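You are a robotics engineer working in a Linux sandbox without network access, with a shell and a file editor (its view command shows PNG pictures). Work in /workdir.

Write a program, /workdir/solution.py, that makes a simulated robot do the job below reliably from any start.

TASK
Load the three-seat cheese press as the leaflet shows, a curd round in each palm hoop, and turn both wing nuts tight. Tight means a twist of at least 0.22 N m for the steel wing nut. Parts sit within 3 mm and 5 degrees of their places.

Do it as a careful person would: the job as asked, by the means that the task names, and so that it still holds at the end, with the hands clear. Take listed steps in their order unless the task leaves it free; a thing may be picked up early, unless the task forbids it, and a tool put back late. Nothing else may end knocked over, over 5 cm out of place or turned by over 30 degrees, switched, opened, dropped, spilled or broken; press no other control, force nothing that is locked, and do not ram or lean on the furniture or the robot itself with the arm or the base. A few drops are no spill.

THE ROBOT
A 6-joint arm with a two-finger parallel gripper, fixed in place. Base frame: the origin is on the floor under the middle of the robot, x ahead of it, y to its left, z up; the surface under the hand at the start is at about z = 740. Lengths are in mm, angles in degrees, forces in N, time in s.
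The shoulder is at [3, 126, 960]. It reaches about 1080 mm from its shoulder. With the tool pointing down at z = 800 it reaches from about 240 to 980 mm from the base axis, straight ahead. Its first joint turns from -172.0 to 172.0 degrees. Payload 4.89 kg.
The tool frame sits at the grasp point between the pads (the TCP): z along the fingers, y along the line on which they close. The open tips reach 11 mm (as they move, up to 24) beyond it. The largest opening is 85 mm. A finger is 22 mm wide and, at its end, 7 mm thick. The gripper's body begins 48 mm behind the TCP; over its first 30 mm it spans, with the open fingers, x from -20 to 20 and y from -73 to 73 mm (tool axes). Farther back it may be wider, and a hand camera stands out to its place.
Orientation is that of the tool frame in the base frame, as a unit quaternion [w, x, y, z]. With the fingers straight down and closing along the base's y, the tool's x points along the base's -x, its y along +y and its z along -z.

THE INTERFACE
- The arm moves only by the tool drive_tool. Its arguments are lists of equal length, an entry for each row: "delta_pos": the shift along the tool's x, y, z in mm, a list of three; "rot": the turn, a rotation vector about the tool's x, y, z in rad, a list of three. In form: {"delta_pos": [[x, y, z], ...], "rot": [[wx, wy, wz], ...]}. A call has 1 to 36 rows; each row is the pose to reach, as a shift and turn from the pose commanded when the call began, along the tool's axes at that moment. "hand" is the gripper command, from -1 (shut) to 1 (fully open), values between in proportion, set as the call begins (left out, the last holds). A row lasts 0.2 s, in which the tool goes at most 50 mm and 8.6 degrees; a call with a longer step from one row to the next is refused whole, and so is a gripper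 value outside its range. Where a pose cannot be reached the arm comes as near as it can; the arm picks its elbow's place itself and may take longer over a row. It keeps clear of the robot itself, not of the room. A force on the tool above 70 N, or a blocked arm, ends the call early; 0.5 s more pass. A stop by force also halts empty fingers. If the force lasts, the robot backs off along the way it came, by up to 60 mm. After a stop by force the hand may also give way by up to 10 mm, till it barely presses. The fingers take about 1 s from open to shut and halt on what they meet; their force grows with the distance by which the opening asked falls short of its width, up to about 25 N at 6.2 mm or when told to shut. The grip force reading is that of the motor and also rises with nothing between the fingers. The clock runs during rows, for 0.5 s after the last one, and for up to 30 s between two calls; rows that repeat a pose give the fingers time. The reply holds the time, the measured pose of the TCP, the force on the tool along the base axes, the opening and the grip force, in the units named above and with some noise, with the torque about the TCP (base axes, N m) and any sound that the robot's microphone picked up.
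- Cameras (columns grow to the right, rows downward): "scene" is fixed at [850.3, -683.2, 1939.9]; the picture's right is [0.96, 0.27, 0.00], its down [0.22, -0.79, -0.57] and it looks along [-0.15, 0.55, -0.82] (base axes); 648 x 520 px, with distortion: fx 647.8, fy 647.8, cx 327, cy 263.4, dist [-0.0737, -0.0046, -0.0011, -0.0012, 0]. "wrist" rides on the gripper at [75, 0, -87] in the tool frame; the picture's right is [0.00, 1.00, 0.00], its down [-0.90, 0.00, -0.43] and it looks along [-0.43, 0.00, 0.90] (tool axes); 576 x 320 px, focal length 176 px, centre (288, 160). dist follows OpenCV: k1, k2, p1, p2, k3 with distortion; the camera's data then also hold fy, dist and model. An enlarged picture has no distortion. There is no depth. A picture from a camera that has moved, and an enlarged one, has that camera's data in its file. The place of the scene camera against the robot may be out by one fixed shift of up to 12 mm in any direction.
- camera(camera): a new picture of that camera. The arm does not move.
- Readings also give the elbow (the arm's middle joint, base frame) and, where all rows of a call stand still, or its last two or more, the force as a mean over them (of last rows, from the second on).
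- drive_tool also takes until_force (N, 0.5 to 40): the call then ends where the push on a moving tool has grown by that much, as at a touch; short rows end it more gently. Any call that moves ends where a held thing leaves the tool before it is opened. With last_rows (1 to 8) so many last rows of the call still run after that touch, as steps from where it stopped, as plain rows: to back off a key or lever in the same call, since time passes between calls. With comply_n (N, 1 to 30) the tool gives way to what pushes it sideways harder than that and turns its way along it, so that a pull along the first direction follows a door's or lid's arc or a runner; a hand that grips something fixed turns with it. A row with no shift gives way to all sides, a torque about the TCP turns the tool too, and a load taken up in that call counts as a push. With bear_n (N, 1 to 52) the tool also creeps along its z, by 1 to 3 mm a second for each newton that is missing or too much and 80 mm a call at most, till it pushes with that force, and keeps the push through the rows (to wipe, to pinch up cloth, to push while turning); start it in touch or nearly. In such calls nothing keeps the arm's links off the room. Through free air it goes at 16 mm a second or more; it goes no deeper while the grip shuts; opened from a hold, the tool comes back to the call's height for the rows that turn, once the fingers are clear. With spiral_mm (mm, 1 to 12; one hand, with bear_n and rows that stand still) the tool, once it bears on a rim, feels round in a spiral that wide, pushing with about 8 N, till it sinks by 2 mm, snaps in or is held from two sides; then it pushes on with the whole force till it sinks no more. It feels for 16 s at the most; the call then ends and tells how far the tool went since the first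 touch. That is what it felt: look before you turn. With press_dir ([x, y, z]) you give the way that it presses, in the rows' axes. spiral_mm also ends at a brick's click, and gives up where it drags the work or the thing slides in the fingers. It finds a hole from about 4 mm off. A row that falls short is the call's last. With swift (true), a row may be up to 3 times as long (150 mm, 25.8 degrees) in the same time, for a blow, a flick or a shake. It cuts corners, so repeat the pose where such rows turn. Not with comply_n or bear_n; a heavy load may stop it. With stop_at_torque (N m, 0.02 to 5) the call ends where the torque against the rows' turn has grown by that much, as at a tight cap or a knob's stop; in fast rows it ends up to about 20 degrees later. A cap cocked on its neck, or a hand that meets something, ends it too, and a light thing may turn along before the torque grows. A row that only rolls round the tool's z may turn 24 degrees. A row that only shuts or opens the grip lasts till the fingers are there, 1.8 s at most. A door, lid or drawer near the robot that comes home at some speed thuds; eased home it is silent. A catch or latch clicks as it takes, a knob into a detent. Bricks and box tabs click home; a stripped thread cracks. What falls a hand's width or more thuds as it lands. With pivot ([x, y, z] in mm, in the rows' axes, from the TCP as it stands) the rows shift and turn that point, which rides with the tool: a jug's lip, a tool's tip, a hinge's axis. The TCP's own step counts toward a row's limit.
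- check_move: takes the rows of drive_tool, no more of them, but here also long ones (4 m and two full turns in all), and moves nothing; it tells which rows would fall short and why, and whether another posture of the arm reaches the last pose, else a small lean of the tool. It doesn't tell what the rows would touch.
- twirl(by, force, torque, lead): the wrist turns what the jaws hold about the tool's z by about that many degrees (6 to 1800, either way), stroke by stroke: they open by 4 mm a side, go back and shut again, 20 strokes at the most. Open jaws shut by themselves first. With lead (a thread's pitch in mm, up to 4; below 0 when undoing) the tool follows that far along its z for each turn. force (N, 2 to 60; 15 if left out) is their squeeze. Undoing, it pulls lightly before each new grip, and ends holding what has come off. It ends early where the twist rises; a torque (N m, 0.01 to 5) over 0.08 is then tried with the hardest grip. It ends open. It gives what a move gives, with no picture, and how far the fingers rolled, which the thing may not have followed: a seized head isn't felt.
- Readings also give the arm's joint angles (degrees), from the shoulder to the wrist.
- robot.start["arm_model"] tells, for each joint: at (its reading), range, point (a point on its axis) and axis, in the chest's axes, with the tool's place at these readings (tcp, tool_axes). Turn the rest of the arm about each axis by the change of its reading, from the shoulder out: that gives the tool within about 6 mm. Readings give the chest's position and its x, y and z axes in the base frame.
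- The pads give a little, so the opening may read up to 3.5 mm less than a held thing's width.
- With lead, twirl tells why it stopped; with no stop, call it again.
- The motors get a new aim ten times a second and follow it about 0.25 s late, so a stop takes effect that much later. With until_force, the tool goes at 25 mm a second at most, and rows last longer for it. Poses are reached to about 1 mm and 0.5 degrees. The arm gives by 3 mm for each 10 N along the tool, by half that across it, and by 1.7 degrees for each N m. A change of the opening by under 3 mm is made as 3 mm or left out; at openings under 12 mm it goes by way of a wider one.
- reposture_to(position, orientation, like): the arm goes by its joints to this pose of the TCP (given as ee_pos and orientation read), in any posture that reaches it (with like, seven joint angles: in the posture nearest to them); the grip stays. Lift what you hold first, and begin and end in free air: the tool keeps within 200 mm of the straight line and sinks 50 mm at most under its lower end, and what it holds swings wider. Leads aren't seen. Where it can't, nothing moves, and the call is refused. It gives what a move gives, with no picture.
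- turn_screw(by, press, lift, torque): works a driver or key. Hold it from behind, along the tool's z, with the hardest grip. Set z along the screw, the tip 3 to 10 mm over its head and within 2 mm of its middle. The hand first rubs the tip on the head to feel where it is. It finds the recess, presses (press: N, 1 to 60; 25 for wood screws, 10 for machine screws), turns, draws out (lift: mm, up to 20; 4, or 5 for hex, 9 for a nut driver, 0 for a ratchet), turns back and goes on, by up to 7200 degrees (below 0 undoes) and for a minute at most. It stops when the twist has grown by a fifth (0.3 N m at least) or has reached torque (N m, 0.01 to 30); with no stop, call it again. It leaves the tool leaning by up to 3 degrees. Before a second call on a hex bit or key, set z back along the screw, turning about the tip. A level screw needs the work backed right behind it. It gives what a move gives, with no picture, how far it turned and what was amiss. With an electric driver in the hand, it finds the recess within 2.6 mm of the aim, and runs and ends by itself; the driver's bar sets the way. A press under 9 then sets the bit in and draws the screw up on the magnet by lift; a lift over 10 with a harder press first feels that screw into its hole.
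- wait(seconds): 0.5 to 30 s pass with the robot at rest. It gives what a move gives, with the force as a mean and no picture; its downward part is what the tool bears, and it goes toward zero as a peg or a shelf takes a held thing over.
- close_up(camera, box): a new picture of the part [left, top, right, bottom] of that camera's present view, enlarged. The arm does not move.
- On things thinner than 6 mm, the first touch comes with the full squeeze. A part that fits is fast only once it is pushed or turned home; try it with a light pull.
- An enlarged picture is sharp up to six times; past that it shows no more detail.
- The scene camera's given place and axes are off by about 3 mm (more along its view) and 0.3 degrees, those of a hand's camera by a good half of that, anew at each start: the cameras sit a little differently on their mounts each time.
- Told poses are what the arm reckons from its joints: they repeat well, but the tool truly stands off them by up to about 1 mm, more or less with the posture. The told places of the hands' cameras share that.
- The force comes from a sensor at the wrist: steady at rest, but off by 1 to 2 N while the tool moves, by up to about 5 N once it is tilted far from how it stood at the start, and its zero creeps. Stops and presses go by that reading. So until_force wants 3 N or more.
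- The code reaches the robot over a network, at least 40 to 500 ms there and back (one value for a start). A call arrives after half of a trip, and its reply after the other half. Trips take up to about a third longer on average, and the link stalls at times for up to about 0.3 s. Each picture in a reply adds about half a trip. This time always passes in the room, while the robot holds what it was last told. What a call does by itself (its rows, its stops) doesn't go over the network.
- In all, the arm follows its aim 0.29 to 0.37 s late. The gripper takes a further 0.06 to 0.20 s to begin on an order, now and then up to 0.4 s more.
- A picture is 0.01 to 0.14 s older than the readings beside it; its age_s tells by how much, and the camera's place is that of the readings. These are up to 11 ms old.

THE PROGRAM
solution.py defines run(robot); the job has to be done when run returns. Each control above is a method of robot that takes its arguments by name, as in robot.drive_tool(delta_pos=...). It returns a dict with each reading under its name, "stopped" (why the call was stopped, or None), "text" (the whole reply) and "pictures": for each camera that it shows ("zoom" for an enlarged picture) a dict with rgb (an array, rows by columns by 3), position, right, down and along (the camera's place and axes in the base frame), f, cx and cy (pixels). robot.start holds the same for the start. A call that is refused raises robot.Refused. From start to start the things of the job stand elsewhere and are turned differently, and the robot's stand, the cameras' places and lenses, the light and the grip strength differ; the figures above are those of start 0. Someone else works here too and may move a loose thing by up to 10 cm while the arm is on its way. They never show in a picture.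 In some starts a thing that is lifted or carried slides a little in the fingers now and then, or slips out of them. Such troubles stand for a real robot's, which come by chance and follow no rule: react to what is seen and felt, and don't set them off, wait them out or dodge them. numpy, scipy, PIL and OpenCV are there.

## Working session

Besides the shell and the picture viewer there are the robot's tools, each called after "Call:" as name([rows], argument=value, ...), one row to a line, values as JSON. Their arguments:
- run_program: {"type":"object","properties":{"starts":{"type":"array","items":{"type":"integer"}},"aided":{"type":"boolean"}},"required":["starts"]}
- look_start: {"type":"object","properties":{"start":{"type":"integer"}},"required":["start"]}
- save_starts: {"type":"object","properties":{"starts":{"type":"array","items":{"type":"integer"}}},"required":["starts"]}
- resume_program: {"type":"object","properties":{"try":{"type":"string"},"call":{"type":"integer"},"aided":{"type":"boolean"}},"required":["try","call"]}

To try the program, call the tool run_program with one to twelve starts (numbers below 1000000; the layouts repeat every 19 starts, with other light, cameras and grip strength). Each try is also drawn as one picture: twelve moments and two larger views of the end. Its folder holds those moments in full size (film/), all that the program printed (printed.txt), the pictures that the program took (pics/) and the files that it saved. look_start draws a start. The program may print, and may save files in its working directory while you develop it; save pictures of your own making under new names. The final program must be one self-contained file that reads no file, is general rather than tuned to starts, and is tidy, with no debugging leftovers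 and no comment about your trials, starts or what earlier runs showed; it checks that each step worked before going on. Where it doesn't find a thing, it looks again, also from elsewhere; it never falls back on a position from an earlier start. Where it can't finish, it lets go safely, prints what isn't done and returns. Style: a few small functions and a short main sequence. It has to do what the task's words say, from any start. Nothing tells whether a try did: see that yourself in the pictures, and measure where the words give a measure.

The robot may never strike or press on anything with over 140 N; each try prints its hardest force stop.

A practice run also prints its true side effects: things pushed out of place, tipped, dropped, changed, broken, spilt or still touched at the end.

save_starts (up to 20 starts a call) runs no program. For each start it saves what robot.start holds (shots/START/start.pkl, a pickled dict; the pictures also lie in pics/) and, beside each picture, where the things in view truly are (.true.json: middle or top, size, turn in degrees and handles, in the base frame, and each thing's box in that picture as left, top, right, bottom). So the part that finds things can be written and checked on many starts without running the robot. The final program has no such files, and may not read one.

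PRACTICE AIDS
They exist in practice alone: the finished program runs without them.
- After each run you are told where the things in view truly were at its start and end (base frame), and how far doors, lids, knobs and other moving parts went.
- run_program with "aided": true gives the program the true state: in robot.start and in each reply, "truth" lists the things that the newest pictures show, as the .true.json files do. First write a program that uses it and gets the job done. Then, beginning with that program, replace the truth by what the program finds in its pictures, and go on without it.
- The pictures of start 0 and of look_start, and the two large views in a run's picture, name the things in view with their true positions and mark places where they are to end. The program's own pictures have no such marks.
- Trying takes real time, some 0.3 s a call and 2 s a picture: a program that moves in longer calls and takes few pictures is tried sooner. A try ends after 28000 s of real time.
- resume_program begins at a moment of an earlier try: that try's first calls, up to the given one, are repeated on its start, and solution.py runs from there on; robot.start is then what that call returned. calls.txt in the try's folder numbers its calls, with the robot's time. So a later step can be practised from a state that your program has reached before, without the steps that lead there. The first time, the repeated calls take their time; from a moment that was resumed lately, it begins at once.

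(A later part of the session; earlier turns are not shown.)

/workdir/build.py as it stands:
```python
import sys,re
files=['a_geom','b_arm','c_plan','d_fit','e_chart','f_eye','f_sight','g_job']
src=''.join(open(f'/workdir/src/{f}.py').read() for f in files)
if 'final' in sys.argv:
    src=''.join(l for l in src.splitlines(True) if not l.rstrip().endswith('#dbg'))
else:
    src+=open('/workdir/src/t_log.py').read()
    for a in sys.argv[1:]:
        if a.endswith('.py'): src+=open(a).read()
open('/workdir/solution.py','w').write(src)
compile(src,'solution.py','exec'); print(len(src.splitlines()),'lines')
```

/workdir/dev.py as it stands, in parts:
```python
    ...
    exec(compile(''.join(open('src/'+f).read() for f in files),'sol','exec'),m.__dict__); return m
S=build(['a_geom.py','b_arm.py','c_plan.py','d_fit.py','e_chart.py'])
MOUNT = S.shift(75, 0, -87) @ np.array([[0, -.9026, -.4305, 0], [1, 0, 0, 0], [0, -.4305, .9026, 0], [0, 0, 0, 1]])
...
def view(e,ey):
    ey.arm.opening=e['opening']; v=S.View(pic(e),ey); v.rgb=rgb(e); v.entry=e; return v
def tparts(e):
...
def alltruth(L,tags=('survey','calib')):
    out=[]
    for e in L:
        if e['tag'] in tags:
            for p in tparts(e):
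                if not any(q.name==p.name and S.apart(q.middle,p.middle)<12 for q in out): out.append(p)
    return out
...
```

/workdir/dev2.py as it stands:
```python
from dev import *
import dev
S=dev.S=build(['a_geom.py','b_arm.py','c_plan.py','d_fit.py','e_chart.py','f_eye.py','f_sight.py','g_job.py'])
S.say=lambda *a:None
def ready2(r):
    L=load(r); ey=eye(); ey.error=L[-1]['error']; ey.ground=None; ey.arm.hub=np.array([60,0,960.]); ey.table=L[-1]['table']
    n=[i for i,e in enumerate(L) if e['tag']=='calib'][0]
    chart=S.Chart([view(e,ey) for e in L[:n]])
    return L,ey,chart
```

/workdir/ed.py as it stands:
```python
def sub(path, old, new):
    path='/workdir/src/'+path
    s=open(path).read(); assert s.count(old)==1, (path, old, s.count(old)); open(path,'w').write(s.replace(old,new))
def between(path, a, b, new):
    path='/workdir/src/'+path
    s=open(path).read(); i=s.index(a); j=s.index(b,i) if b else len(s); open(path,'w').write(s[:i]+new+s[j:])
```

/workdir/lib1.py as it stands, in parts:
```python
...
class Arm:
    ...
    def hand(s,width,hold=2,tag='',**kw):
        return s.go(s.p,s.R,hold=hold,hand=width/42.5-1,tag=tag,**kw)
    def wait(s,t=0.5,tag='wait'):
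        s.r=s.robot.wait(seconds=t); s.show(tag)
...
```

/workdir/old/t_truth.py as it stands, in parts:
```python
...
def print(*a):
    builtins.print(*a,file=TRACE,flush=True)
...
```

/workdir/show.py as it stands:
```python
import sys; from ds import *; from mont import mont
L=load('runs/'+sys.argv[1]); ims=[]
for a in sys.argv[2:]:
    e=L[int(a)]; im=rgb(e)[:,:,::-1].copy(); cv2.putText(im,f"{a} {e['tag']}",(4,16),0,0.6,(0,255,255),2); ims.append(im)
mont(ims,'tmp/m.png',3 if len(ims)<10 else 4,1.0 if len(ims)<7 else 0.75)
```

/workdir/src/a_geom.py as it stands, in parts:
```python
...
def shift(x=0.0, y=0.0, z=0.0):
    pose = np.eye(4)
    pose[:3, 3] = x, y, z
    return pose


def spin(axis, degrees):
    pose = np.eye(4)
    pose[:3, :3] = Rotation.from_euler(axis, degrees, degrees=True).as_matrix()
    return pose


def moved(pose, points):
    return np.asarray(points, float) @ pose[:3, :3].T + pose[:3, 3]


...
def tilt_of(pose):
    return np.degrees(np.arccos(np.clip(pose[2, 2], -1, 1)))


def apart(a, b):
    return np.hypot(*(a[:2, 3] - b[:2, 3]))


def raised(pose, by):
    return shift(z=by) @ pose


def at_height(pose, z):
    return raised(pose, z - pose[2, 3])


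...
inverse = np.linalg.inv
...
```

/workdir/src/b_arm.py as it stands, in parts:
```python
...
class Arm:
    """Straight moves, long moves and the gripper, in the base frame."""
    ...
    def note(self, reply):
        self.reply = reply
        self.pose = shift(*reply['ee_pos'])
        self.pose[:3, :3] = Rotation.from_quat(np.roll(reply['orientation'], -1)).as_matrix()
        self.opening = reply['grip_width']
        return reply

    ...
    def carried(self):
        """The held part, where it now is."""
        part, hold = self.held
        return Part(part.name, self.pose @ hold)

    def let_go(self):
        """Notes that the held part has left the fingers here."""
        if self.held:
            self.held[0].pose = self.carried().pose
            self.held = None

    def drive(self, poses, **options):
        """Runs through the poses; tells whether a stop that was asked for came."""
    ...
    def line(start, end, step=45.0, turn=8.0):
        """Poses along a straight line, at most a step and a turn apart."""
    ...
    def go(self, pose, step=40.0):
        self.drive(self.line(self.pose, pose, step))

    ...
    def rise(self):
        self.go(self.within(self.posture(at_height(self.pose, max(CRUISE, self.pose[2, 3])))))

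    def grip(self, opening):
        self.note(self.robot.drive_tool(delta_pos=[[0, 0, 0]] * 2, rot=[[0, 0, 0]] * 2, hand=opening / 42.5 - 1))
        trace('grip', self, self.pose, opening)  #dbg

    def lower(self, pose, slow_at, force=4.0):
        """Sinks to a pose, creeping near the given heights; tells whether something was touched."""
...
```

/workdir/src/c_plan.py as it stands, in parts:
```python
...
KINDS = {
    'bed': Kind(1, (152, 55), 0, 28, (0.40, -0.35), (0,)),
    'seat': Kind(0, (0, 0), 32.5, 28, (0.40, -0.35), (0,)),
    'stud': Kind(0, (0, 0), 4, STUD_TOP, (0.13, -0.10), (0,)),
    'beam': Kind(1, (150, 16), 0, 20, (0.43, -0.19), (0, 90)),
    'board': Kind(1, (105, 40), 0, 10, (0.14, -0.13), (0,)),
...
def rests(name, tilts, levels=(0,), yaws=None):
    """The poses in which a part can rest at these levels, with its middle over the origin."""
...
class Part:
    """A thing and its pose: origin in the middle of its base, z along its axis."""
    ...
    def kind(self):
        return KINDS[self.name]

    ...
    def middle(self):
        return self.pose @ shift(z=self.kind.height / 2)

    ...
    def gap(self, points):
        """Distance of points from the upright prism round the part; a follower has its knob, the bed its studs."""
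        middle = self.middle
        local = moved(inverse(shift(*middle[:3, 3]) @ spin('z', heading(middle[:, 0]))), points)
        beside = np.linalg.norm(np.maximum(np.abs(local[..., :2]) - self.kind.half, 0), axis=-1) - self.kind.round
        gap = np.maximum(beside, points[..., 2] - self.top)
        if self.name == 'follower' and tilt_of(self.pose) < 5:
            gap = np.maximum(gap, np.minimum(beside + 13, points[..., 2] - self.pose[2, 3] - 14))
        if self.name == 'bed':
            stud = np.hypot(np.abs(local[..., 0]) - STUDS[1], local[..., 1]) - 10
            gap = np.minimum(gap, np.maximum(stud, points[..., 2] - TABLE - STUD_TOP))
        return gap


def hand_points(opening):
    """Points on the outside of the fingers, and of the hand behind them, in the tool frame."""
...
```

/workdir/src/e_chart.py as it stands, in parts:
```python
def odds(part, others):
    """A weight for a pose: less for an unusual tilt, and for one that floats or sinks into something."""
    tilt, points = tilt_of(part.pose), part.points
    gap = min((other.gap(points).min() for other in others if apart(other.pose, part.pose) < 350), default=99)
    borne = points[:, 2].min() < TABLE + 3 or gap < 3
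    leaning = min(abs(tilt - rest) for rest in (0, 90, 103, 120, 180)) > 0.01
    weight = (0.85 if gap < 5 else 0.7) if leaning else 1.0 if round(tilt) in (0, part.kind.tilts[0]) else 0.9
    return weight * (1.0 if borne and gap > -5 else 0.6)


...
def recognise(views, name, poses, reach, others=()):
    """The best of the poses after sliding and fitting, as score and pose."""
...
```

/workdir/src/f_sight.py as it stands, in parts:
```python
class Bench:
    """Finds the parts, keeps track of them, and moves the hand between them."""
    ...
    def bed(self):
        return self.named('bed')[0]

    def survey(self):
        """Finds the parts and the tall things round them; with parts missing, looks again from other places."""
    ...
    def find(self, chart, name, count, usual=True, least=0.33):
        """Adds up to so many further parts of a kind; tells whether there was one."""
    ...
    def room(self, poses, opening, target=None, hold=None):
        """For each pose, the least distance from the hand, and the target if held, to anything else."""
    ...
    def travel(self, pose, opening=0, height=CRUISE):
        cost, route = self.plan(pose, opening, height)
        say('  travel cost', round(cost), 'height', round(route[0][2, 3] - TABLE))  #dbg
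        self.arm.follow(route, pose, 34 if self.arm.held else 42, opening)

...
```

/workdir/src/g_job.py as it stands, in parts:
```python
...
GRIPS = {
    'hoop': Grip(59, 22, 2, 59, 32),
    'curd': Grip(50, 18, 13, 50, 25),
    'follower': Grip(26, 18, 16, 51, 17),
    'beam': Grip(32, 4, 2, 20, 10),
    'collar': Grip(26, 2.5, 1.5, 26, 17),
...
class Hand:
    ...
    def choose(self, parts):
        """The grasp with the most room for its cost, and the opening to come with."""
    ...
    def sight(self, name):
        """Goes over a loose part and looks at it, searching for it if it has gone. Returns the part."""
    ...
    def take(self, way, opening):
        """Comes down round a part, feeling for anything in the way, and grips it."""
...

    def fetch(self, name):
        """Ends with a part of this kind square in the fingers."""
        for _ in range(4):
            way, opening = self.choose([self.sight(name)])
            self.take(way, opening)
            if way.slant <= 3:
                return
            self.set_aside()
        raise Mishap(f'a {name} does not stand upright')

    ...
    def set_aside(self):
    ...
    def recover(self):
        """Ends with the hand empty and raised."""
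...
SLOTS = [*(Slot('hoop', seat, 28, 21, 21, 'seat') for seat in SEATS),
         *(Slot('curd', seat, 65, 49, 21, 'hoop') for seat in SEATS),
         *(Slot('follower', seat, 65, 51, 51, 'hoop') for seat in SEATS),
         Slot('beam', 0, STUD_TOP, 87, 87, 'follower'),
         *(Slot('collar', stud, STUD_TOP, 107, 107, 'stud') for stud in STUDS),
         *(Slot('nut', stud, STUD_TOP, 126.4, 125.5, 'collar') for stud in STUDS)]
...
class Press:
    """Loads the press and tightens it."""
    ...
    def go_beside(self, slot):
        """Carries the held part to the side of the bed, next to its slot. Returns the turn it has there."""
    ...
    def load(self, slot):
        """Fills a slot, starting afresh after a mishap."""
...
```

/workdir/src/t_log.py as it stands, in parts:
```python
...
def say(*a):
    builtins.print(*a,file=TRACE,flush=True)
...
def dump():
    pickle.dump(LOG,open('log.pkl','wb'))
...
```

View /workdir/tmp/m.png

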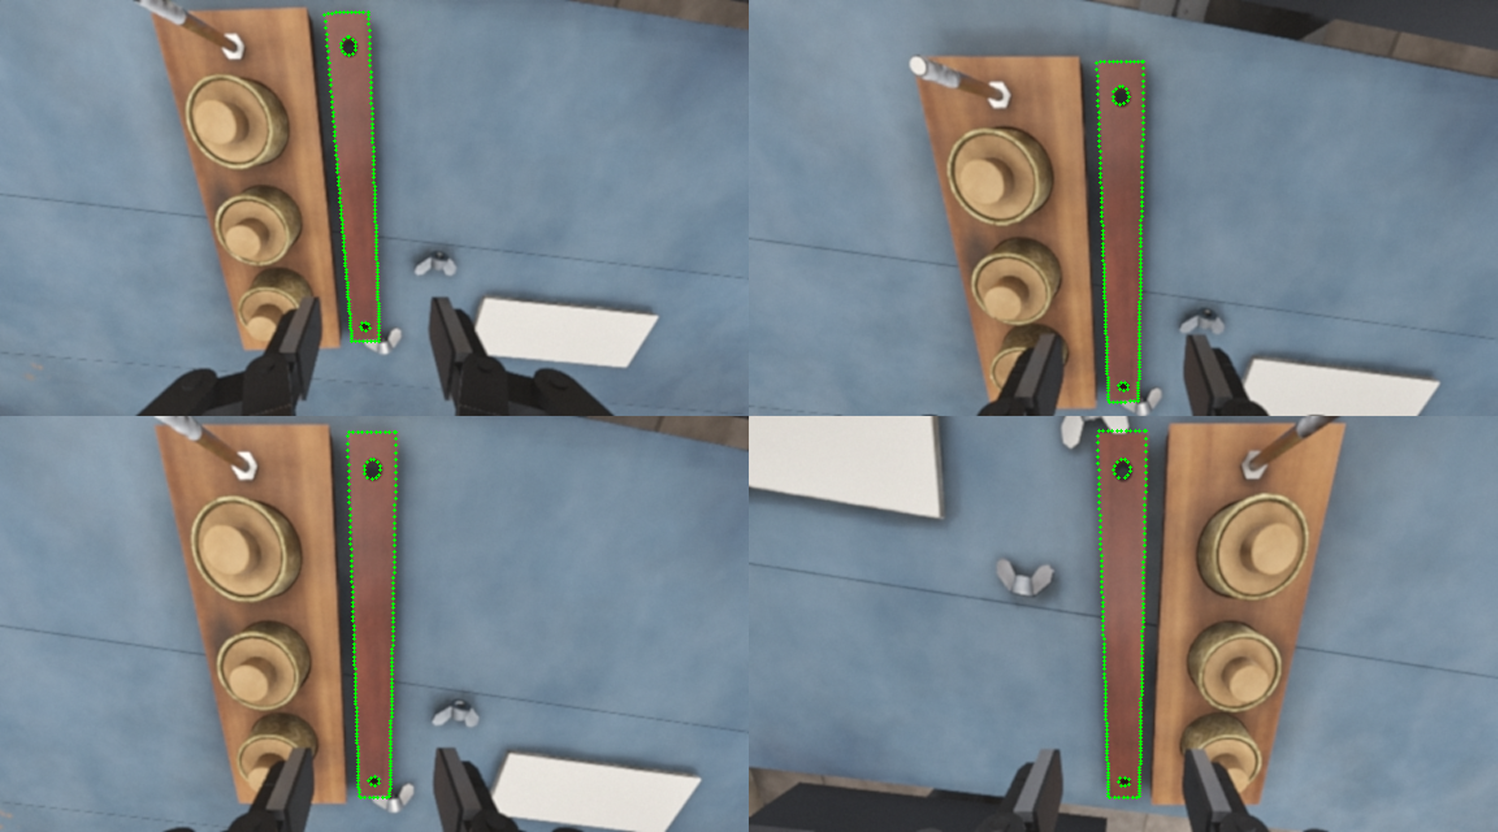

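```bash
cd /workdir && cp -r src old/src_v9 && python - <<'E'
from ed import *
sub('c_plan.py',"""        beside = np.linalg.norm(np.maximum(np.abs(local[..., :2]) - self.kind.half, 0), axis=-1) - self.kind.round
""","""        out = np.abs(local[..., :2]) - self.kind.half
        beside = np.linalg.norm(np.maximum(out, 0), axis=-1) + np.minimum(out.max(-1), 0) - self.kind.round
""")
sub('e_chart.py',"""    gap = min((other.gap(points).min() for other in others if apart(other.pose, part.pose) < 350), default=99)
""","""    others = [other for other in others if other.kind.slab >= part.kind.slab]    # the beam shoves small parts aside
    gap = min((other.gap(points).min() for other in others if apart(other.pose, part.pose) < 350), default=99)
""")
E
cat dev.py ds.py | head -70; grep -l "\.survey()\|\.find(" t*.py | tr '\n' ' '
```

```text
import numpy as np, cv2, pickle, glob, time, builtins
from ds import load, rgb, pic
from mont import mont
np.set_printoptions(precision=2,suppress=True,linewidth=200)
import sys
def build(files):
    g={'__name__':'sol'}
    import types; m=types.ModuleType('sol'); sys.modules['sol']=m
    exec(compile(''.join(open('src/'+f).read() for f in files),'sol','exec'),m.__dict__); return m
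S=build(['a_geom.py','b_arm.py','c_plan.py','d_fit.py','e_chart.py'])
MOUNT = S.shift(75, 0, -87) @ np.array([[0, -.9026, -.4305, 0], [1, 0, 0, 0], [0, -.4305, .9026, 0], [0, 0, 0, 1]])
class O: pass
def eye():
    e=O(); e.arm=O(); e.mount=MOUNT; e.error=np.eye(4); return e
def view(e,ey):
    ey.arm.opening=e['opening']; v=S.View(pic(e),ey); v.rgb=rgb(e); v.entry=e; return v
def tparts(e):
    out=[]
    for t in e['truth'] or []:
        name=[k for k in S.KINDS if k in t['name']]
        if not name: continue
        name=name[0]; h={'bed':130}.get(name,S.KINDS[name].height); tilt=t['tilt']
        pose=S.shift(*t['centre'])@S.spin('z',t['yaw'])@S.spin('x',tilt if name=='nut' and tilt>45 else 0)@S.shift(z=-h/2)
        if tilt<3 and abs(pose[2,3]-740)<1: pose[2,3]=740
        p=S.Part(name,pose); p.tilt=tilt; out.append(p)
    return out
def draw(v,items,reach=1.2,up=2,marks=True):
    im=cv2.resize(v.rgb[:,:,::-1],None,fx=up,fy=up,interpolation=cv2.INTER_CUBIC)
    m=cv2.resize(v.open,None,fx=up,fy=up,interpolation=cv2.INTER_NEAREST); im[...,0]=np.where(m<.5,np.minimum(im[...,0].astype(int)+60,255),im[...,0])
    for name,pose in items:
        P,N,_=v.outline(name,pose,200,marks)
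        for q in (v.project(S.moved(pose,P))+.5)*up-.5: cv2.circle(im,(int(round(q[0]*4)),int(round(q[1]*4))),4,(0,0,255),-1,cv2.LINE_AA,2)
    return im
def calibrated(L):
    ey=eye(); V=[view(e,ey) for e in L if e['tag']=='calib']
    bed=[p for p in tparts(V[0].entry) if p.name=='bed'][0]
    return ey,V,bed,S.calibrate(ey,V,bed.pose)
def vals(T): 
    from scipy.spatial.transform import Rotation
    return np.r_[T[:3,3],Rotation.from_matrix(T[:3,:3]).as_rotvec(degrees=True)]
RUNS=['runs/011_start7']+[f'runs/013_start{n}' for n in range(6)]
SURV=[f'runs/016_start{n}' for n in (6,8,9,10,12,13,17,18,19,24,43,51)]
def alltruth(L,tags=('survey','calib')):
    out=[]
    for e in L:
        if e['tag'] in tags:
            for p in tparts(e):
                if not any(q.name==p.name and S.apart(q.middle,p.middle)<12 for q in out): out.append(p)
    return out
def ready(r):
    L=load(r); ey,V,bed,pose=calibrated(L); ey.ground=None; ey.arm.hub=np.array([60,0,960.]); ey.table=L[-1].get('table')
    chart=S.Chart([view(e,ey) for e in L if e['tag']=='survey'])
    return L,ey,chart,pose
import pickle,cv2,numpy as np,glob
def load(d):
    L=pickle.load(open(d+'/log.pkl','rb'))
    return L
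def rgb(e): return cv2.imdecode(e['pic']['png'],1)[:,:,::-1].copy()
def pic(e): return dict(e['pic'],rgb=rgb(e))
t11.py t12.py t17.py t29.py 
```

```bash
cd /workdir && cat t29.py | head -40; cat > t37.py <<'E'
# survey + near-slab look regression, old gap vs signed gap
from dev2 import *
import sys
newgap=S.Part.gap
def oldgap(s,p):
    g=newgap(s,p); return np.maximum(g,0) if s.kind.slab else g
runs=[r for r in sorted(glob.glob('runs/02[59]_*')+glob.glob('runs/03[0235]_*')) if glob.glob(r+'/log.pkl')][int(sys.argv[1])::2]
for r in runs:
    L,ey,chart=ready2(r); P=alltruth(L); slabs=[p for p in P if p.name in('bed','board')]
    for i,e in enumerate(L):
        if not e['tag'].startswith('far ') or e['tag'] in('far beam',): continue
        name=e['tag'][4:]; T=[p for p in tparts(e) if p.name==name]
        if not T: continue
        t=min(T,key=lambda p:S.apart(p.middle,e['pose']))
        if S.apart(t.middle,e['pose'])>40 or min(s.gap(S.at_height(t.middle,740)[:3,3]) for s in slabs)>45: continue
        v=view(e,ey); levels=[0]+[o.top-740 for o in slabs if o.gap(S.at_height(t.middle,740)[:3,3])<24]
        poses=[S.shift(*(t.middle[:2,3]+(2,-3)))@q for q in S.rests(name,t.kind.tilts,levels)]
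        out=[]
        for g in (oldgap,newgap):
            S.Part.gap=g; sc,pose=S.recognise([v],name,poses,24,slabs); out.append((round(sc,2),np.round(S.Part(name,pose).middle[:3,3]-t.middle[:3,3],1).tolist(),round(S.tilt_of(pose))))
        print(r[5:],i,name,t.tilt,'same' if out[0]==out[1] else 'DIFF',*(out if out[0]!=out[1] else out[:1]),flush=True)
E
(timeout 560 python t37.py 0 > tmp/a0.txt 2>&1 & timeout 560 python t37.py 1 > tmp/a1.txt 2>&1; wait); cat tmp/a0.txt tmp/a1.txt | grep -c same;  cat tmp/a0.txt tmp/a1.txt | grep -v same
```

```text
import sys,os,hashlib
import dev
if sys.argv[1]=='old':
    def build(files):
        import types; m=types.ModuleType('sol'); sys.modules['sol']=m
        exec(compile(''.join(open('old/src_v7/'+f).read() for f in files),'sol','exec'),m.__dict__); return m
    dev.build=build
from sim import *
L,ey,chart=ready2('runs/032_start32')
b=S.Bench.__new__(S.Bench); b.parts=[]; b.doubts=[]
for name,kind in S.KINDS.items():
    if kind.count: b.find(chart,name,kind.count)
builtins.print([(p.name,np.round(p.pose[:3,3],2).tolist()) for p in b.parts])
L,chart,P=setup(3); out=[]
S.say=lambda *a: out.append(str(a[:3]) if 'aside' not in a[0] else str(a[:4]))
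trial(L,chart,P,103); builtins.print(len(out),hashlib.md5(''.join(out).encode()).hexdigest(),EV)
23
032_start28 36 curd 20 DIFF (np.float64(0.82), [-0.7, 0.4, -1.6], 10) (np.float64(0.81), [0.1, -0.7, -0.6], 20)
033_start42 40 curd 19 DIFF (np.float64(0.81), [-0.7, 0.2, -0.0], 17) (np.float64(0.81), [-0.7, 0.2, 0.2], 18)
033_start66 40 curd 20 DIFF (np.float64(0.79), [-0.8, 0.9, -1.4], 11) (np.float64(0.79), [0.7, 0.3, -1.0], 21)
035_start102 30 curd 0 DIFF (np.float64(0.62), [0.1, -2.9, -12.7], 11) (np.float64(0.54), [0.6, 2.4, 0.0], 0)
Traceback (most recent call last):
  File "/workdir/t37.py", line 9, in <module>
    L,ey,chart=ready2(r); P=alltruth(L); slabs=[p for p in P if p.name in('bed','board')]
               ~~~~~~^^^
  File "/workdir/dev2.py", line 7, in ready2
    n=[i for i,e in enumerate(L) if e['tag']=='calib'][0]
      ~~~~~~~~~~~~~~~~~~~~~~~~~~~~~~~~~~~~~~~~~~~~~~~~^^^
IndexError: list index out of range
```

```bash
cd /workdir && sed -i "s/if glob.glob(r+'\/log.pkl')\]/if glob.glob(r+'\/log.pkl') and any(e['tag']=='calib' for e in load(r))]/" t37.py && (timeout 280 python t37.py 0 > tmp/a0.txt 2>&1 & timeout 280 python t37.py 1 > tmp/a1.txt 2>&1; wait); cat tmp/a0.txt tmp/a1.txt | grep -c same;  cat tmp/a0.txt tmp/a1.txt | grep -v same | sed 's/np.float64//g'
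cat > t38.py <<'E'
# survey regression against truth
from dev2 import *
import sys
runs=[r for r in sorted(glob.glob('runs/02[59]_*')+glob.glob('runs/03[0235]_*')) if glob.glob(r+'/log.pkl') and any(e['tag']=='calib' for e in load(r))][int(sys.argv[1])::2]
for r in runs:
    L,ey,chart=ready2(r); P=alltruth(L)
    b=S.Bench.__new__(S.Bench); b.parts=[]; b.doubts=[]
    for name,kind in S.KINDS.items():
        if kind.count: b.find(chart,name,kind.count)
    bad=[(t.name,np.round(t.middle[:2,3]).tolist()) for t in P if not any(p.name==t.name and S.apart(p.middle,t.middle)<9 for p in b.parts)]
    print(r[5:],len(P),len(b.parts),bad or 'ok',flush=True)
E
(timeout 1500 python t38.py 0 > tmp/b0.txt 2>&1 &) ; (timeout 1500 python t38.py 1 > tmp/b1.txt 2>&1 &) ; sleep 280; cat tmp/b0.txt tmp/b1.txt | grep -c ok;  cat tmp/b0.txt tmp/b1.txt | grep -v ok
```

```text
38
030_start45 25 curd 0 DIFF ((0.68), [0.2, 0.1, -1.8], 0) ((0.64), [-0.8, 0.5, 0.0], 0)
032_start29 28 curd 21 DIFF ((0.78), [-2.1, -1.4, -1.5], 9) ((0.78), [-1.0, -0.1, -1.0], 21)
033_start39 36 curd 18 DIFF ((0.83), [-1.1, 1.0, -0.6], 9) ((0.83), [0.1, 1.1, -0.4], 16)
033_start64 29 curd 0 DIFF ((0.64), [0.1, 0.1, -1.7], 1) ((0.57), [-1.0, 0.2, 0.2], 7)
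032_start28 36 curd 20 DIFF ((0.82), [-0.7, 0.4, -1.6], 10) ((0.81), [0.1, -0.7, -0.6], 20)
033_start42 40 curd 19 DIFF ((0.81), [-0.7, 0.2, -0.0], 17) ((0.81), [-0.7, 0.2, 0.2], 18)
033_start66 40 curd 20 DIFF ((0.79), [-0.8, 0.9, -1.4], 11) ((0.79), [0.7, 0.3, -1.0], 21)
035_start102 30 curd 0 DIFF ((0.62), [0.1, -2.9, -12.7], 11) ((0.54), [0.6, 2.4, 0.0], 0)
53
030_start21 30 16 [('hoop', [627.0, 149.0]), ('curd', [513.0, 261.0]), ('follower', [627.0, 150.0]), ('hoop', [512.0, 260.0]), ('curd', [569.0, 204.0]), ('follower', [570.0, 205.0]), ('hoop', [570.0, 204.0]), ('curd', [628.0, 150.0]), ('follower', [512.0, 260.0]), ('beam', [571.0, 204.0]), ('collar', [663.0, 115.0]), ('collar', [477.0, 295.0]), ('nut', [664.0, 115.0]), ('nut', [551.0, 332.0])]
029_start18 28 16 [('hoop', [175.0, 411.0]), ('curd', [326.0, 463.0]), ('follower', [174.0, 411.0]), ('hoop', [325.0, 462.0]), ('curd', [175.0, 409.0]), ('follower', [250.0, 437.0]), ('hoop', [250.0, 437.0]), ('curd', [248.0, 438.0]), ('follower', [326.0, 462.0]), ('beam', [250.0, 437.0]), ('collar', [-232.0, 563.0]), ('collar', [128.0, 395.0])]
```

```bash
cd /workdir && python - <<'E'
from ed import *
sub('g_job.py',"""    def fetch(self, name):
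        \"\"\"Ends with a part of this kind square in the fingers.\"\"\"
        for _ in range(4):
            way, opening = self.choose([self.sight(name)])
            self.take(way, opening)
""","""    def drag(self, way, opening):
        \"\"\"Presses on a part that is too cramped to be gripped and draws it aside; tells whether it did.\"\"\"
        arm, part = self.arm, way.part
        slides = [shift(*way.pose[:2, 1] * aside) for aside in (0, -20, 20)]
        rooms = self.bench.room([slide @ way.pose for slide in slides], opening, part)
        if rooms[0] > -1 or rooms.max() < 3:
            return False
        say('  drag', np.round(rooms))  #dbg
        slide, pose = slides[rooms.argmax()], raised(way.pose, GRIPS[part.name].across - GRIPS[part.name].tips)
        self.bench.travel(raised(pose, 20), 1)
        arm.lower(raised(pose, -5), [pose[2, 3]])
        pressed = raised(arm.pose, -2)
        arm.drive([pressed] * 2 + arm.line(pressed, slide @ pressed, 4))
        part.pose = slide @ part.pose
        arm.rise()
        return True

    def fetch(self, name):
        \"\"\"Ends with a part of this kind square in the fingers.\"\"\"
        for _ in range(4):
            way, opening = self.choose([self.sight(name)])
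            if name == 'beam' and self.drag(way, opening):
                continue
            self.take(way, opening)
""")
sub('g_job.py',"""        slide, pose = slides[rooms.argmax()], raised(way.pose, GRIPS[part.name].across - GRIPS[part.name].tips)
""","""        slide, tips = slides[rooms.argmax()], moved(way.pose, hand_points(0)[0])
        pose = raised(way.pose, part.top - tips[:, 2].min())
""")
E
cat > stage_beam.py <<'E'

def run(robot):
    np.set_printoptions(suppress=True)
    bench = Bench(Arm(robot)); press = Press(bench); arm, hand = bench.arm, press.hand
    try:
        bench.survey()
        for gap, turn in ((3, 0), (8, 0), (11, 0), (8, 3)):
            for _ in range(6):
                try:
                    hand.fetch('beam')
                    press.go_beside(SLOTS[9])
                    now = inverse(bench.bed.pose) @ arm.carried().pose
                    goal = bench.bed.pose @ shift(0, np.sign(now[1, 3]) * (71 + gap), 29) @ spin('z', turn + 180 * (now[0, 0] < 0))
                    arm.go(goal @ inverse(arm.held[1]))
                    arm.let_go(); arm.grip(42); arm.note(robot.wait(seconds=1)); arm.rise()
                    say('  DROPPED', gap)
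                    break
                except Mishap as mishap:
                    print('mishap', mishap); say('  MISHAP', mishap); hand.recover()
        hand.fetch('beam'); hand.set_aside()
        print('beam fetched')
    except (Trouble, Mishap) as trouble:
        print('Stopped', trouble)
    finally:
        dump()
E
python build.py stage_beam.py
```

```text
1590 lines
```

Call:
run_program(starts=[102,103,110], aided=true)

```text
start 102: the program ran to its end; ended at 219 s after 94 calls; force stops 0; side effects: none; picture: runs/036_start102/film.png
truly, at the start (base frame, mm): three-seat press bed middle [514.0, -328.0, 805.0], turned -89.0 degrees; plaited palm hoop middle [325.0, -369.0, 762.0], turned 128.0 degrees; fresh curd round middle [493.0, -30.0, 765.0], turned -149.0 degrees; beech follower middle [361.0, -699.0, 758.0], turned 66.0 degrees; plaited palm hoop middle [636.0, -592.0, 762.0], turned 151.0 degrees; fresh curd round middle [691.0, -95.0, 755.0], turned -6.0 degrees; beech follower middle [565.0, -832.0, 758.0], turned -178.0 degrees; plaited palm hoop middle [532.0, -604.0, 762.0], turned 146.0 degrees; fresh curd round middle [293.0, -42.0, 755.0], turned -94.0 degrees; beech follower middle [583.0, -746.0, 758.0], turned -137.0 degrees; dark press beam middle [660.0, -363.0, 750.0], turned -82.0 degrees; brass collar middle [407.0, -340.0, 746.0], turned 80.0 degrees; brass collar middle [360.0, -94.0, 746.0], turned 161.0 degrees; steel wing nut middle [357.0, -28.0, 747.0], turned -82.0 degrees; steel wing nut middle [608.0, -16.0, 747.0], turned 135.0 degrees
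truly, at the end (base frame, mm): three-seat press bed middle [513.0, -328.0, 805.0], turned -89.0 degrees; plaited palm hoop middle [325.0, -369.0, 762.0], turned 128.0 degrees; fresh curd round middle [493.0, -30.0, 765.0], turned -149.0 degrees; beech follower middle [361.0, -699.0, 758.0], turned 66.0 degrees; plaited palm hoop middle [636.0, -592.0, 762.0], turned 151.0 degrees; fresh curd round middle [691.0, -95.0, 755.0], turned -6.0 degrees; beech follower middle [565.0, -832.0, 758.0], turned -178.0 degrees; plaited palm hoop middle [532.0, -604.0, 762.0], turned 146.0 degrees; fresh curd round middle [293.0, -42.0, 755.0], turned -94.0 degrees; beech follower middle [583.0, -746.0, 758.0], turned -137.0 degrees; dark press beam middle [635.0, -296.0, 750.0], turned -90.0 degrees; brass collar middle [407.0, -340.0, 746.0], turned 80.0 degrees; brass collar middle [360.0, -94.0, 746.0], turned 161.0 degrees; steel wing nut middle [357.0, -28.0, 747.0], turned -82.0 degrees; steel wing nut middle [608.0, -16.0, 747.0], turned 135.0 degrees; press leaflet middle [829.0, -370.0, 873.0], turned -91.0 degrees
mishap the fingers met something beside a beam
beam fetched

start 103: the program ran to its end; ended at 236 s after 99 calls; force stops 0; side effects: none; picture: runs/036_start103/film.png
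truly, at the start (base frame, mm): three-seat press bed middle [235.0, 518.0, 805.0], turned 0.0 degrees; plaited palm hoop middle [556.0, 459.0, 762.0], turned 5.0 degrees; fresh curd round middle [20.0, 572.0, 755.0], turned 79.0 degrees; beech follower middle [539.0, 581.0, 758.0], turned -93.0 degrees; plaited palm hoop middle [333.0, 681.0, 762.0], turned -96.0 degrees; fresh curd round middle [12.0, 267.0, 755.0], turned 66.0 degrees; beech follower middle [768.0, 600.0, 758.0], turned -99.0 degrees; plaited palm hoop middle [663.0, 617.0, 762.0], turned 82.0 degrees; fresh curd round middle [46.0, 788.0, 755.0], turned -17.0 degrees; beech follower middle [738.0, 493.0, 758.0], turned -19.0 degrees; dark press beam middle [250.0, 605.0, 750.0], turned 0.0 degrees; brass collar middle [98.0, 324.0, 746.0], turned 127.0 degrees; brass collar middle [344.0, 414.0, 746.0], turned -33.0 degrees; steel wing nut middle [-212.0, 363.0, 747.0], turned 173.0 degrees; steel wing nut middle [12.0, 391.0, 747.0], turned -175.0 degrees; white draining board middle [-50.0, 485.0, 745.0], turned 0.0 degrees
truly, at the end (base frame, mm): three-seat press bed middle [235.0, 518.0, 805.0], turned 0.0 degrees; plaited palm hoop middle [556.0, 459.0, 762.0], turned 5.0 degrees; fresh curd round middle [20.0, 572.0, 755.0], turned 79.0 degrees; beech follower middle [539.0, 581.0, 758.0], turned -93.0 degrees; plaited palm hoop middle [333.0, 681.0, 762.0], turned -96.0 degrees; fresh curd round middle [12.0, 267.0, 755.0], turned 66.0 degrees; beech follower middle [768.0, 600.0, 758.0], turned -99.0 degrees; plaited palm hoop middle [663.0, 617.0, 762.0], turned 82.0 degrees; fresh curd round middle [46.0, 788.0, 755.0], turned -17.0 degrees; beech follower middle [738.0, 493.0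, 758.0], turned -19.0 degrees; dark press beam middle [114.0, 649.0, 750.0], turned 0.0 degrees; brass collar middle [98.0, 324.0, 746.0], turned 127.0 degrees; brass collar middle [344.0, 414.0, 746.0], turned -33.0 degrees; steel wing nut middle [-212.0, 363.0, 747.0], turned 173.0 degrees; steel wing nut middle [12.0, 391.0, 747.0], turned -175.0 degrees; press leaflet middle [312.0, 846.0, 873.0], turned -6.0 degrees
beam fetched

start 110: the program ran to its end; ended at 92 s after 42 calls; force stops 0; side effects: none; picture: runs/036_start110/film.png
truly, at the start (base frame, mm): three-seat press bed middle [558.0, 299.0, 805.0], turned -44.0 degrees; plaited palm hoop middle [701.0, -89.0, 762.0], turned 124.0 degrees; fresh curd round middle [355.0, 432.0, 765.0], turned 65.0 degrees; beech follower middle [773.0, 179.0, 758.0], turned -128.0 degrees; plaited palm hoop middle [567.0, 112.0, 762.0], turned 81.0 degrees; fresh curd round middle [348.0, 721.0, 755.0], turned -170.0 degrees; beech follower middle [827.0, 120.0, 758.0], turned -58.0 degrees; plaited palm hoop middle [631.0, 20.0, 762.0], turned 42.0 degrees; fresh curd round middle [431.0, 213.0, 755.0], turned 26.0 degrees; beech follower middle [965.0, 260.0, 758.0], turned 138.0 degrees; dark press beam middle [628.0, 363.0, 750.0], turned -46.0 degrees; brass collar middle [469.0, 646.0, 746.0], turned -15.0 degrees; brass collar middle [615.0, 480.0, 746.0], turned 18.0 degrees; steel wing nut middle [523.0, 527.0, 747.0], turned 69.0 degrees; steel wing nut middle [378.0, 278.0, 747.0], turned 65.0 degrees; white draining board middle [294.0, 484.0, 745.0], turned -48.0 degrees
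truly, at the end (base frame, mm): three-seat press bed middle [558.0, 299.0, 805.0], turned -44.0 degrees; plaited palm hoop middle [701.0, -89.0, 762.0], turned 124.0 degrees; fresh curd round middle [355.0, 432.0, 765.0], turned 65.0 degrees; beech follower middle [773.0, 179.0, 758.0], turned -128.0 degrees; plaited palm hoop middle [567.0, 112.0, 762.0], turned 81.0 degrees; beech follower middle [827.0, 120.0, 758.0], turned -58.0 degrees; plaited palm hoop middle [631.0, 20.0, 762.0], turned 42.0 degrees; fresh curd round middle [431.0, 213.0, 755.0], turned 26.0 degrees; beech follower middle [965.0, 260.0, 758.0], turned 138.0 degrees; dark press beam middle [610.0, 353.0, 750.0], turned -44.0 degrees; brass collar middle [615.0, 480.0, 746.0], turned 18.0 degrees; steel wing nut middle [523.0, 528.0, 747.0], turned 69.0 degrees; steel wing nut middle [378.0, 278.0, 747.0], turned 65.0 degrees; press leaflet middle [817.0, 515.0, 873.0], turned -37.0 degrees; white draining board middle [294.0, 484.0, 745.0], turned -48.0 degrees
Stopped a beam is not to be found
```

```bash
cd /workdir && for s in 102 103 110; do echo == $s; grep -v "^    \|travel cost\|found [a-z]* [0-9.]* .* xx" runs/036_start$s/trace.txt | sed -n '/DROPPED/,$p' | grep -v "^  grasp" | cut -c1-130 | head -34; done; grep -A7 "  drag" runs/036_start102/trace.txt | head -8 | cut -c1-170; n=$(grep -A12 DROPPED runs/036_start110/trace.txt | grep pic | head -1 | awk '{print $2}'); python show.py 036_start110 $n $((n+1)) $((n+2)) $((n+3))
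```

```text
== 102
  DROPPED 3
  look beam 0.81 [ 589.  -327.7  740. ] tilt 0 moved 0.4 ERR [ 1.  -0.7  0. ] ttilt 0 dyaw 0
  drag [-10. -23.  10.]
  look beam 0.5 [ 611.1 -327.   740. ] tilt 0 moved 2.1 ERR [2.1 0.  0. ] ttilt 0 dyaw -1
  DROPPED 8
  look beam 0.81 [ 594.8 -327.7  740. ] tilt 0 moved 1.6 ERR [ 0.8 -0.7  0. ] ttilt 0 dyaw 0
  drag [ -4. -19.  14.]
  look beam 0.82 [ 612.4 -327.2  740. ] tilt 0 moved 2.4 ERR [ 0.4 -0.2  0. ] ttilt 0 dyaw 0
  MISHAP the fingers met something beside a beam
  look beam 0.6 [ 626.7 -351.9  740. ] tilt 0 moved 28.5 ERR [-3.3 26.1  0. ] ttilt 0 dyaw 0
  look beam 0.8 [ 630.1 -377.7  740. ] tilt 0 moved 26.0 ERR [0.1 0.3 0. ] ttilt 0 dyaw 0
  look beam 0.8 [ 630.  -378.4  740. ] tilt 0 moved 0.7 ERR [ 0.  -0.4  0. ] ttilt 0 dyaw 0
  DROPPED 11
  look beam 0.83 [ 600.5 -326.3  740. ] tilt 0 moved 4.8 ERR [ 0.5 -0.3  0. ] ttilt 0 dyaw 0
  DROPPED 8
  look beam 0.82 [ 602.6 -326.5  740. ] tilt 0 moved 9.1 ERR [ 0.6 -0.5  0. ] ttilt 0 dyaw 0
  aside [ 635. -296.  740.] tilt 0 merit 0
== 103
  DROPPED 3
  look beam 0.74 [260.6 590.2 768. ] tilt 0 moved 24.5 ERR [24.6 -0.8 28. ] ttilt 0 dyaw 0
  look beam 0.71 [236.  591.4 740. ] tilt 0 moved 24.7 ERR [-0.   0.4  0. ] ttilt 0 dyaw 0
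  look beam 0.72 [236.  591.4 740. ] tilt 0 moved 0.1 ERR [-0.   0.4  0. ] ttilt 0 dyaw 0
  drag [-11.   9. -23.]
  look beam 0.79 [236.7 611.  740. ] tilt 0 moved 0.5 ERR [-0.3  0.   0. ] ttilt 0 dyaw 0
  DROPPED 8
  look beam 0.76 [234.6 606.8 740. ] tilt 0 moved 9.6 ERR [-0.4 -0.2  0. ] ttilt 0 dyaw 0
  DROPPED 11
  look beam 0.76 [237.4 600.2 740. ] tilt 0 moved 0.9 ERR [0.4 0.2 0. ] ttilt 0 dyaw 0
  drag [ -2. -17.  14.]
  look beam 0.38 [236.4 615.5 740. ] tilt 0 moved 4.9 ERR [-1.6 -4.5  0. ] ttilt 0 dyaw 3
  search beam [238. 620. 740.]
  found beam 0.82 [238.  621.2 740. ] 0
  look beam 0.76 [237.6 620.4 740. ] tilt 0 moved 0.9 ERR [-0.4  0.4  0. ] ttilt 0 dyaw 0
  DROPPED 8
  look beam 0.75 [234.3 600.3 740. ] tilt 0 moved 3.8 ERR [ 0.3 -0.7  0. ] ttilt 0 dyaw 0
  drag [ -3.  14. -18.]
  look beam 0.75 [234.6 619.4 740. ] tilt 0 moved 1.5 ERR [0.6 0.4 0. ] ttilt 0 dyaw 0
  aside [115. 649. 740.] tilt 0 merit 0
== 110
  DROPPED 3
  look beam 0.79 [627.6 336.1 768. ] tilt 0 moved 24.5 ERR [ 17.6 -16.9  28. ] ttilt 0 dyaw 0
  look beam 0.75 [611.3 354.5 740. ] tilt 0 moved 24.5 ERR [1.3 1.5 0. ] ttilt 0 dyaw 0
  look beam 0.79 [627.9 336.3 768. ] tilt 0 moved 24.6 ERR [ 17.9 -16.7  28. ] ttilt 0 dyaw 0
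  look beam 0.75 [611.2 354.3 740. ] tilt 0 moved 24.6 ERR [1.2 1.3 0. ] ttilt 0 dyaw 0
  look beam 0.79 [627.6 336.2 768. ] tilt 0 moved 24.4 ERR [ 17.6 -16.8  28. ] ttilt 0 dyaw 0
  look beam 0.75 [611.2 354.3 740. ] tilt 0 moved 24.5 ERR [1.2 1.3 0. ] ttilt 0 dyaw 0
  drag [-10. -23.  10.]
  travel cost 0 height 205
    t=85.7 p=[590.3, -327.5, 804.7] e=[-0.7, 0.1, -0.2] F=[0.4, -0.4, 0.3] T=[0.04, 0.05, 0.03] w=0.0 gf=23.4 q6=43.6 {'hand': -0.9764705882352941}  
    t=88.6 p=[590.8, -328.3, 784.0] e=[-0.2, -0.7, 4.1] F=[0.4, -0.3, 0.4] T=[0.02, 0.01, 0.02] w=0.0 gf=22.8 q6=43.6 {'until_force': 4.0} stopped in row 12: the force on
    t=90.8 p=[610.7, -327.6, 783.8] e=[-0.1, -0.1, 1.8] F=[-3.5, -0.1, 5.3] T=[0.13, -0.05, 0.03] w=0.0 gf=22.2 q6=44.9   
    t=92.5 p=[610.1, -326.3, 943.1] e=[-0.6, 1.3, -1.9] F=[0.0, -0.7, -0.6] T=[0.1, 0.01, 0.02] w=0.0 gf=23.8 q6=45.0   
  grasp beam [ 609. -327.  768.] merit 5.6 room 8 slant 0 roll -45 opening 40
  travel cost 0 height 205
```

View /workdir/tmp/m.png

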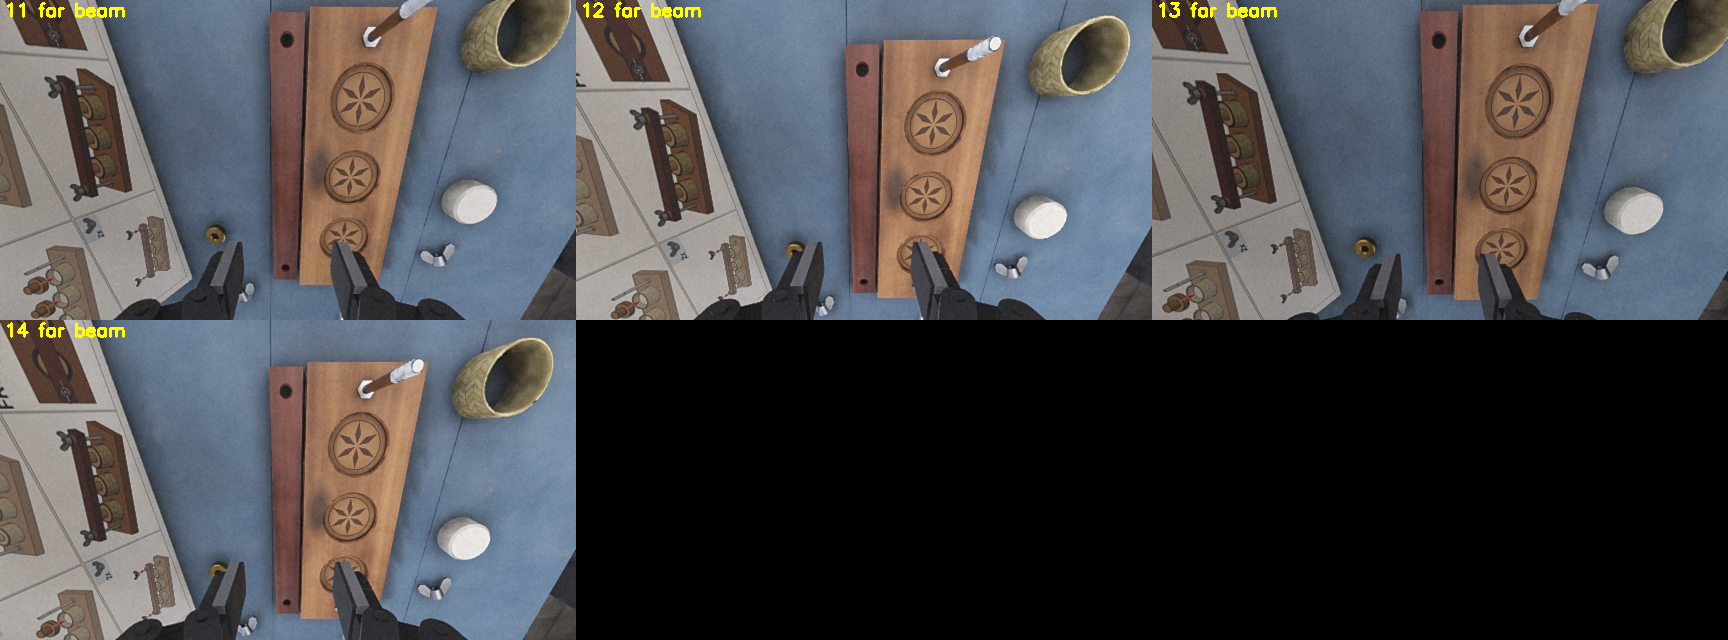

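```bash
cd /workdir; ls; wc -l src/*; cat build.py; cat ed.py
```

```text
build.py
dev.py
dev2.py
ds.py
e1.py
e2.py
e3.py
e4.py
e5.py
e6.py
ed.py
endpos.py
geo1.py
geo2.py
geo3.py
geo4.py
lib0.py
lib1.py
mont.py
nutlog.py
old
ortho.py
pics
runs
shots
show.py
sim.py
solution.py
src
st1.py
stage_beam.py
start0
stats.py
t1.py
t10.py
t11.py
t12.py
t13.py
t14.py
t15.py
t16.py
t17.py
t18.py
t19.py
t2.py
t20.py
t21.py
t22.py
t23.py
t24.py
t25.py
t26.py
t27.py
t28.py
t29.py
t3.py
t30.py
t31.py
t32.py
t33.py
t34.py
t35.py
t36.py
t37.py
t38.py
t4.py
t5.py
t6.py
t7.py
t8.py
t9.py
tmp
tr.sh
x1.py
x2.py
x3.py
x4.py
   85 src/a_geom.py
  164 src/b_arm.py
  166 src/c_plan.py
  230 src/d_fit.py
  148 src/e_chart.py
   90 src/f_eye.py
  204 src/f_sight.py
  452 src/g_job.py
   26 src/t_log.py
 1565 total
import sys,re
files=['a_geom','b_arm','c_plan','d_fit','e_chart','f_eye','f_sight','g_job']
src=''.join(open(f'/workdir/src/{f}.py').read() for f in files)
if 'final' in sys.argv:
    src=''.join(l for l in src.splitlines(True) if not l.rstrip().endswith('#dbg'))
else:
    src+=open('/workdir/src/t_log.py').read()
    for a in sys.argv[1:]:
        if a.endswith('.py'): src+=open(a).read()
open('/workdir/solution.py','w').write(src)
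compile(src,'solution.py','exec'); print(len(src.splitlines()),'lines')
def sub(path, old, new):
    path='/workdir/src/'+path
    s=open(path).read(); assert s.count(old)==1, (path, old, s.count(old)); open(path,'w').write(s.replace(old,new))
def between(path, a, b, new):
    path='/workdir/src/'+path
    s=open(path).read(); i=s.index(a); j=s.index(b,i) if b else len(s); open(path,'w').write(s[:i]+new+s[j:])
```

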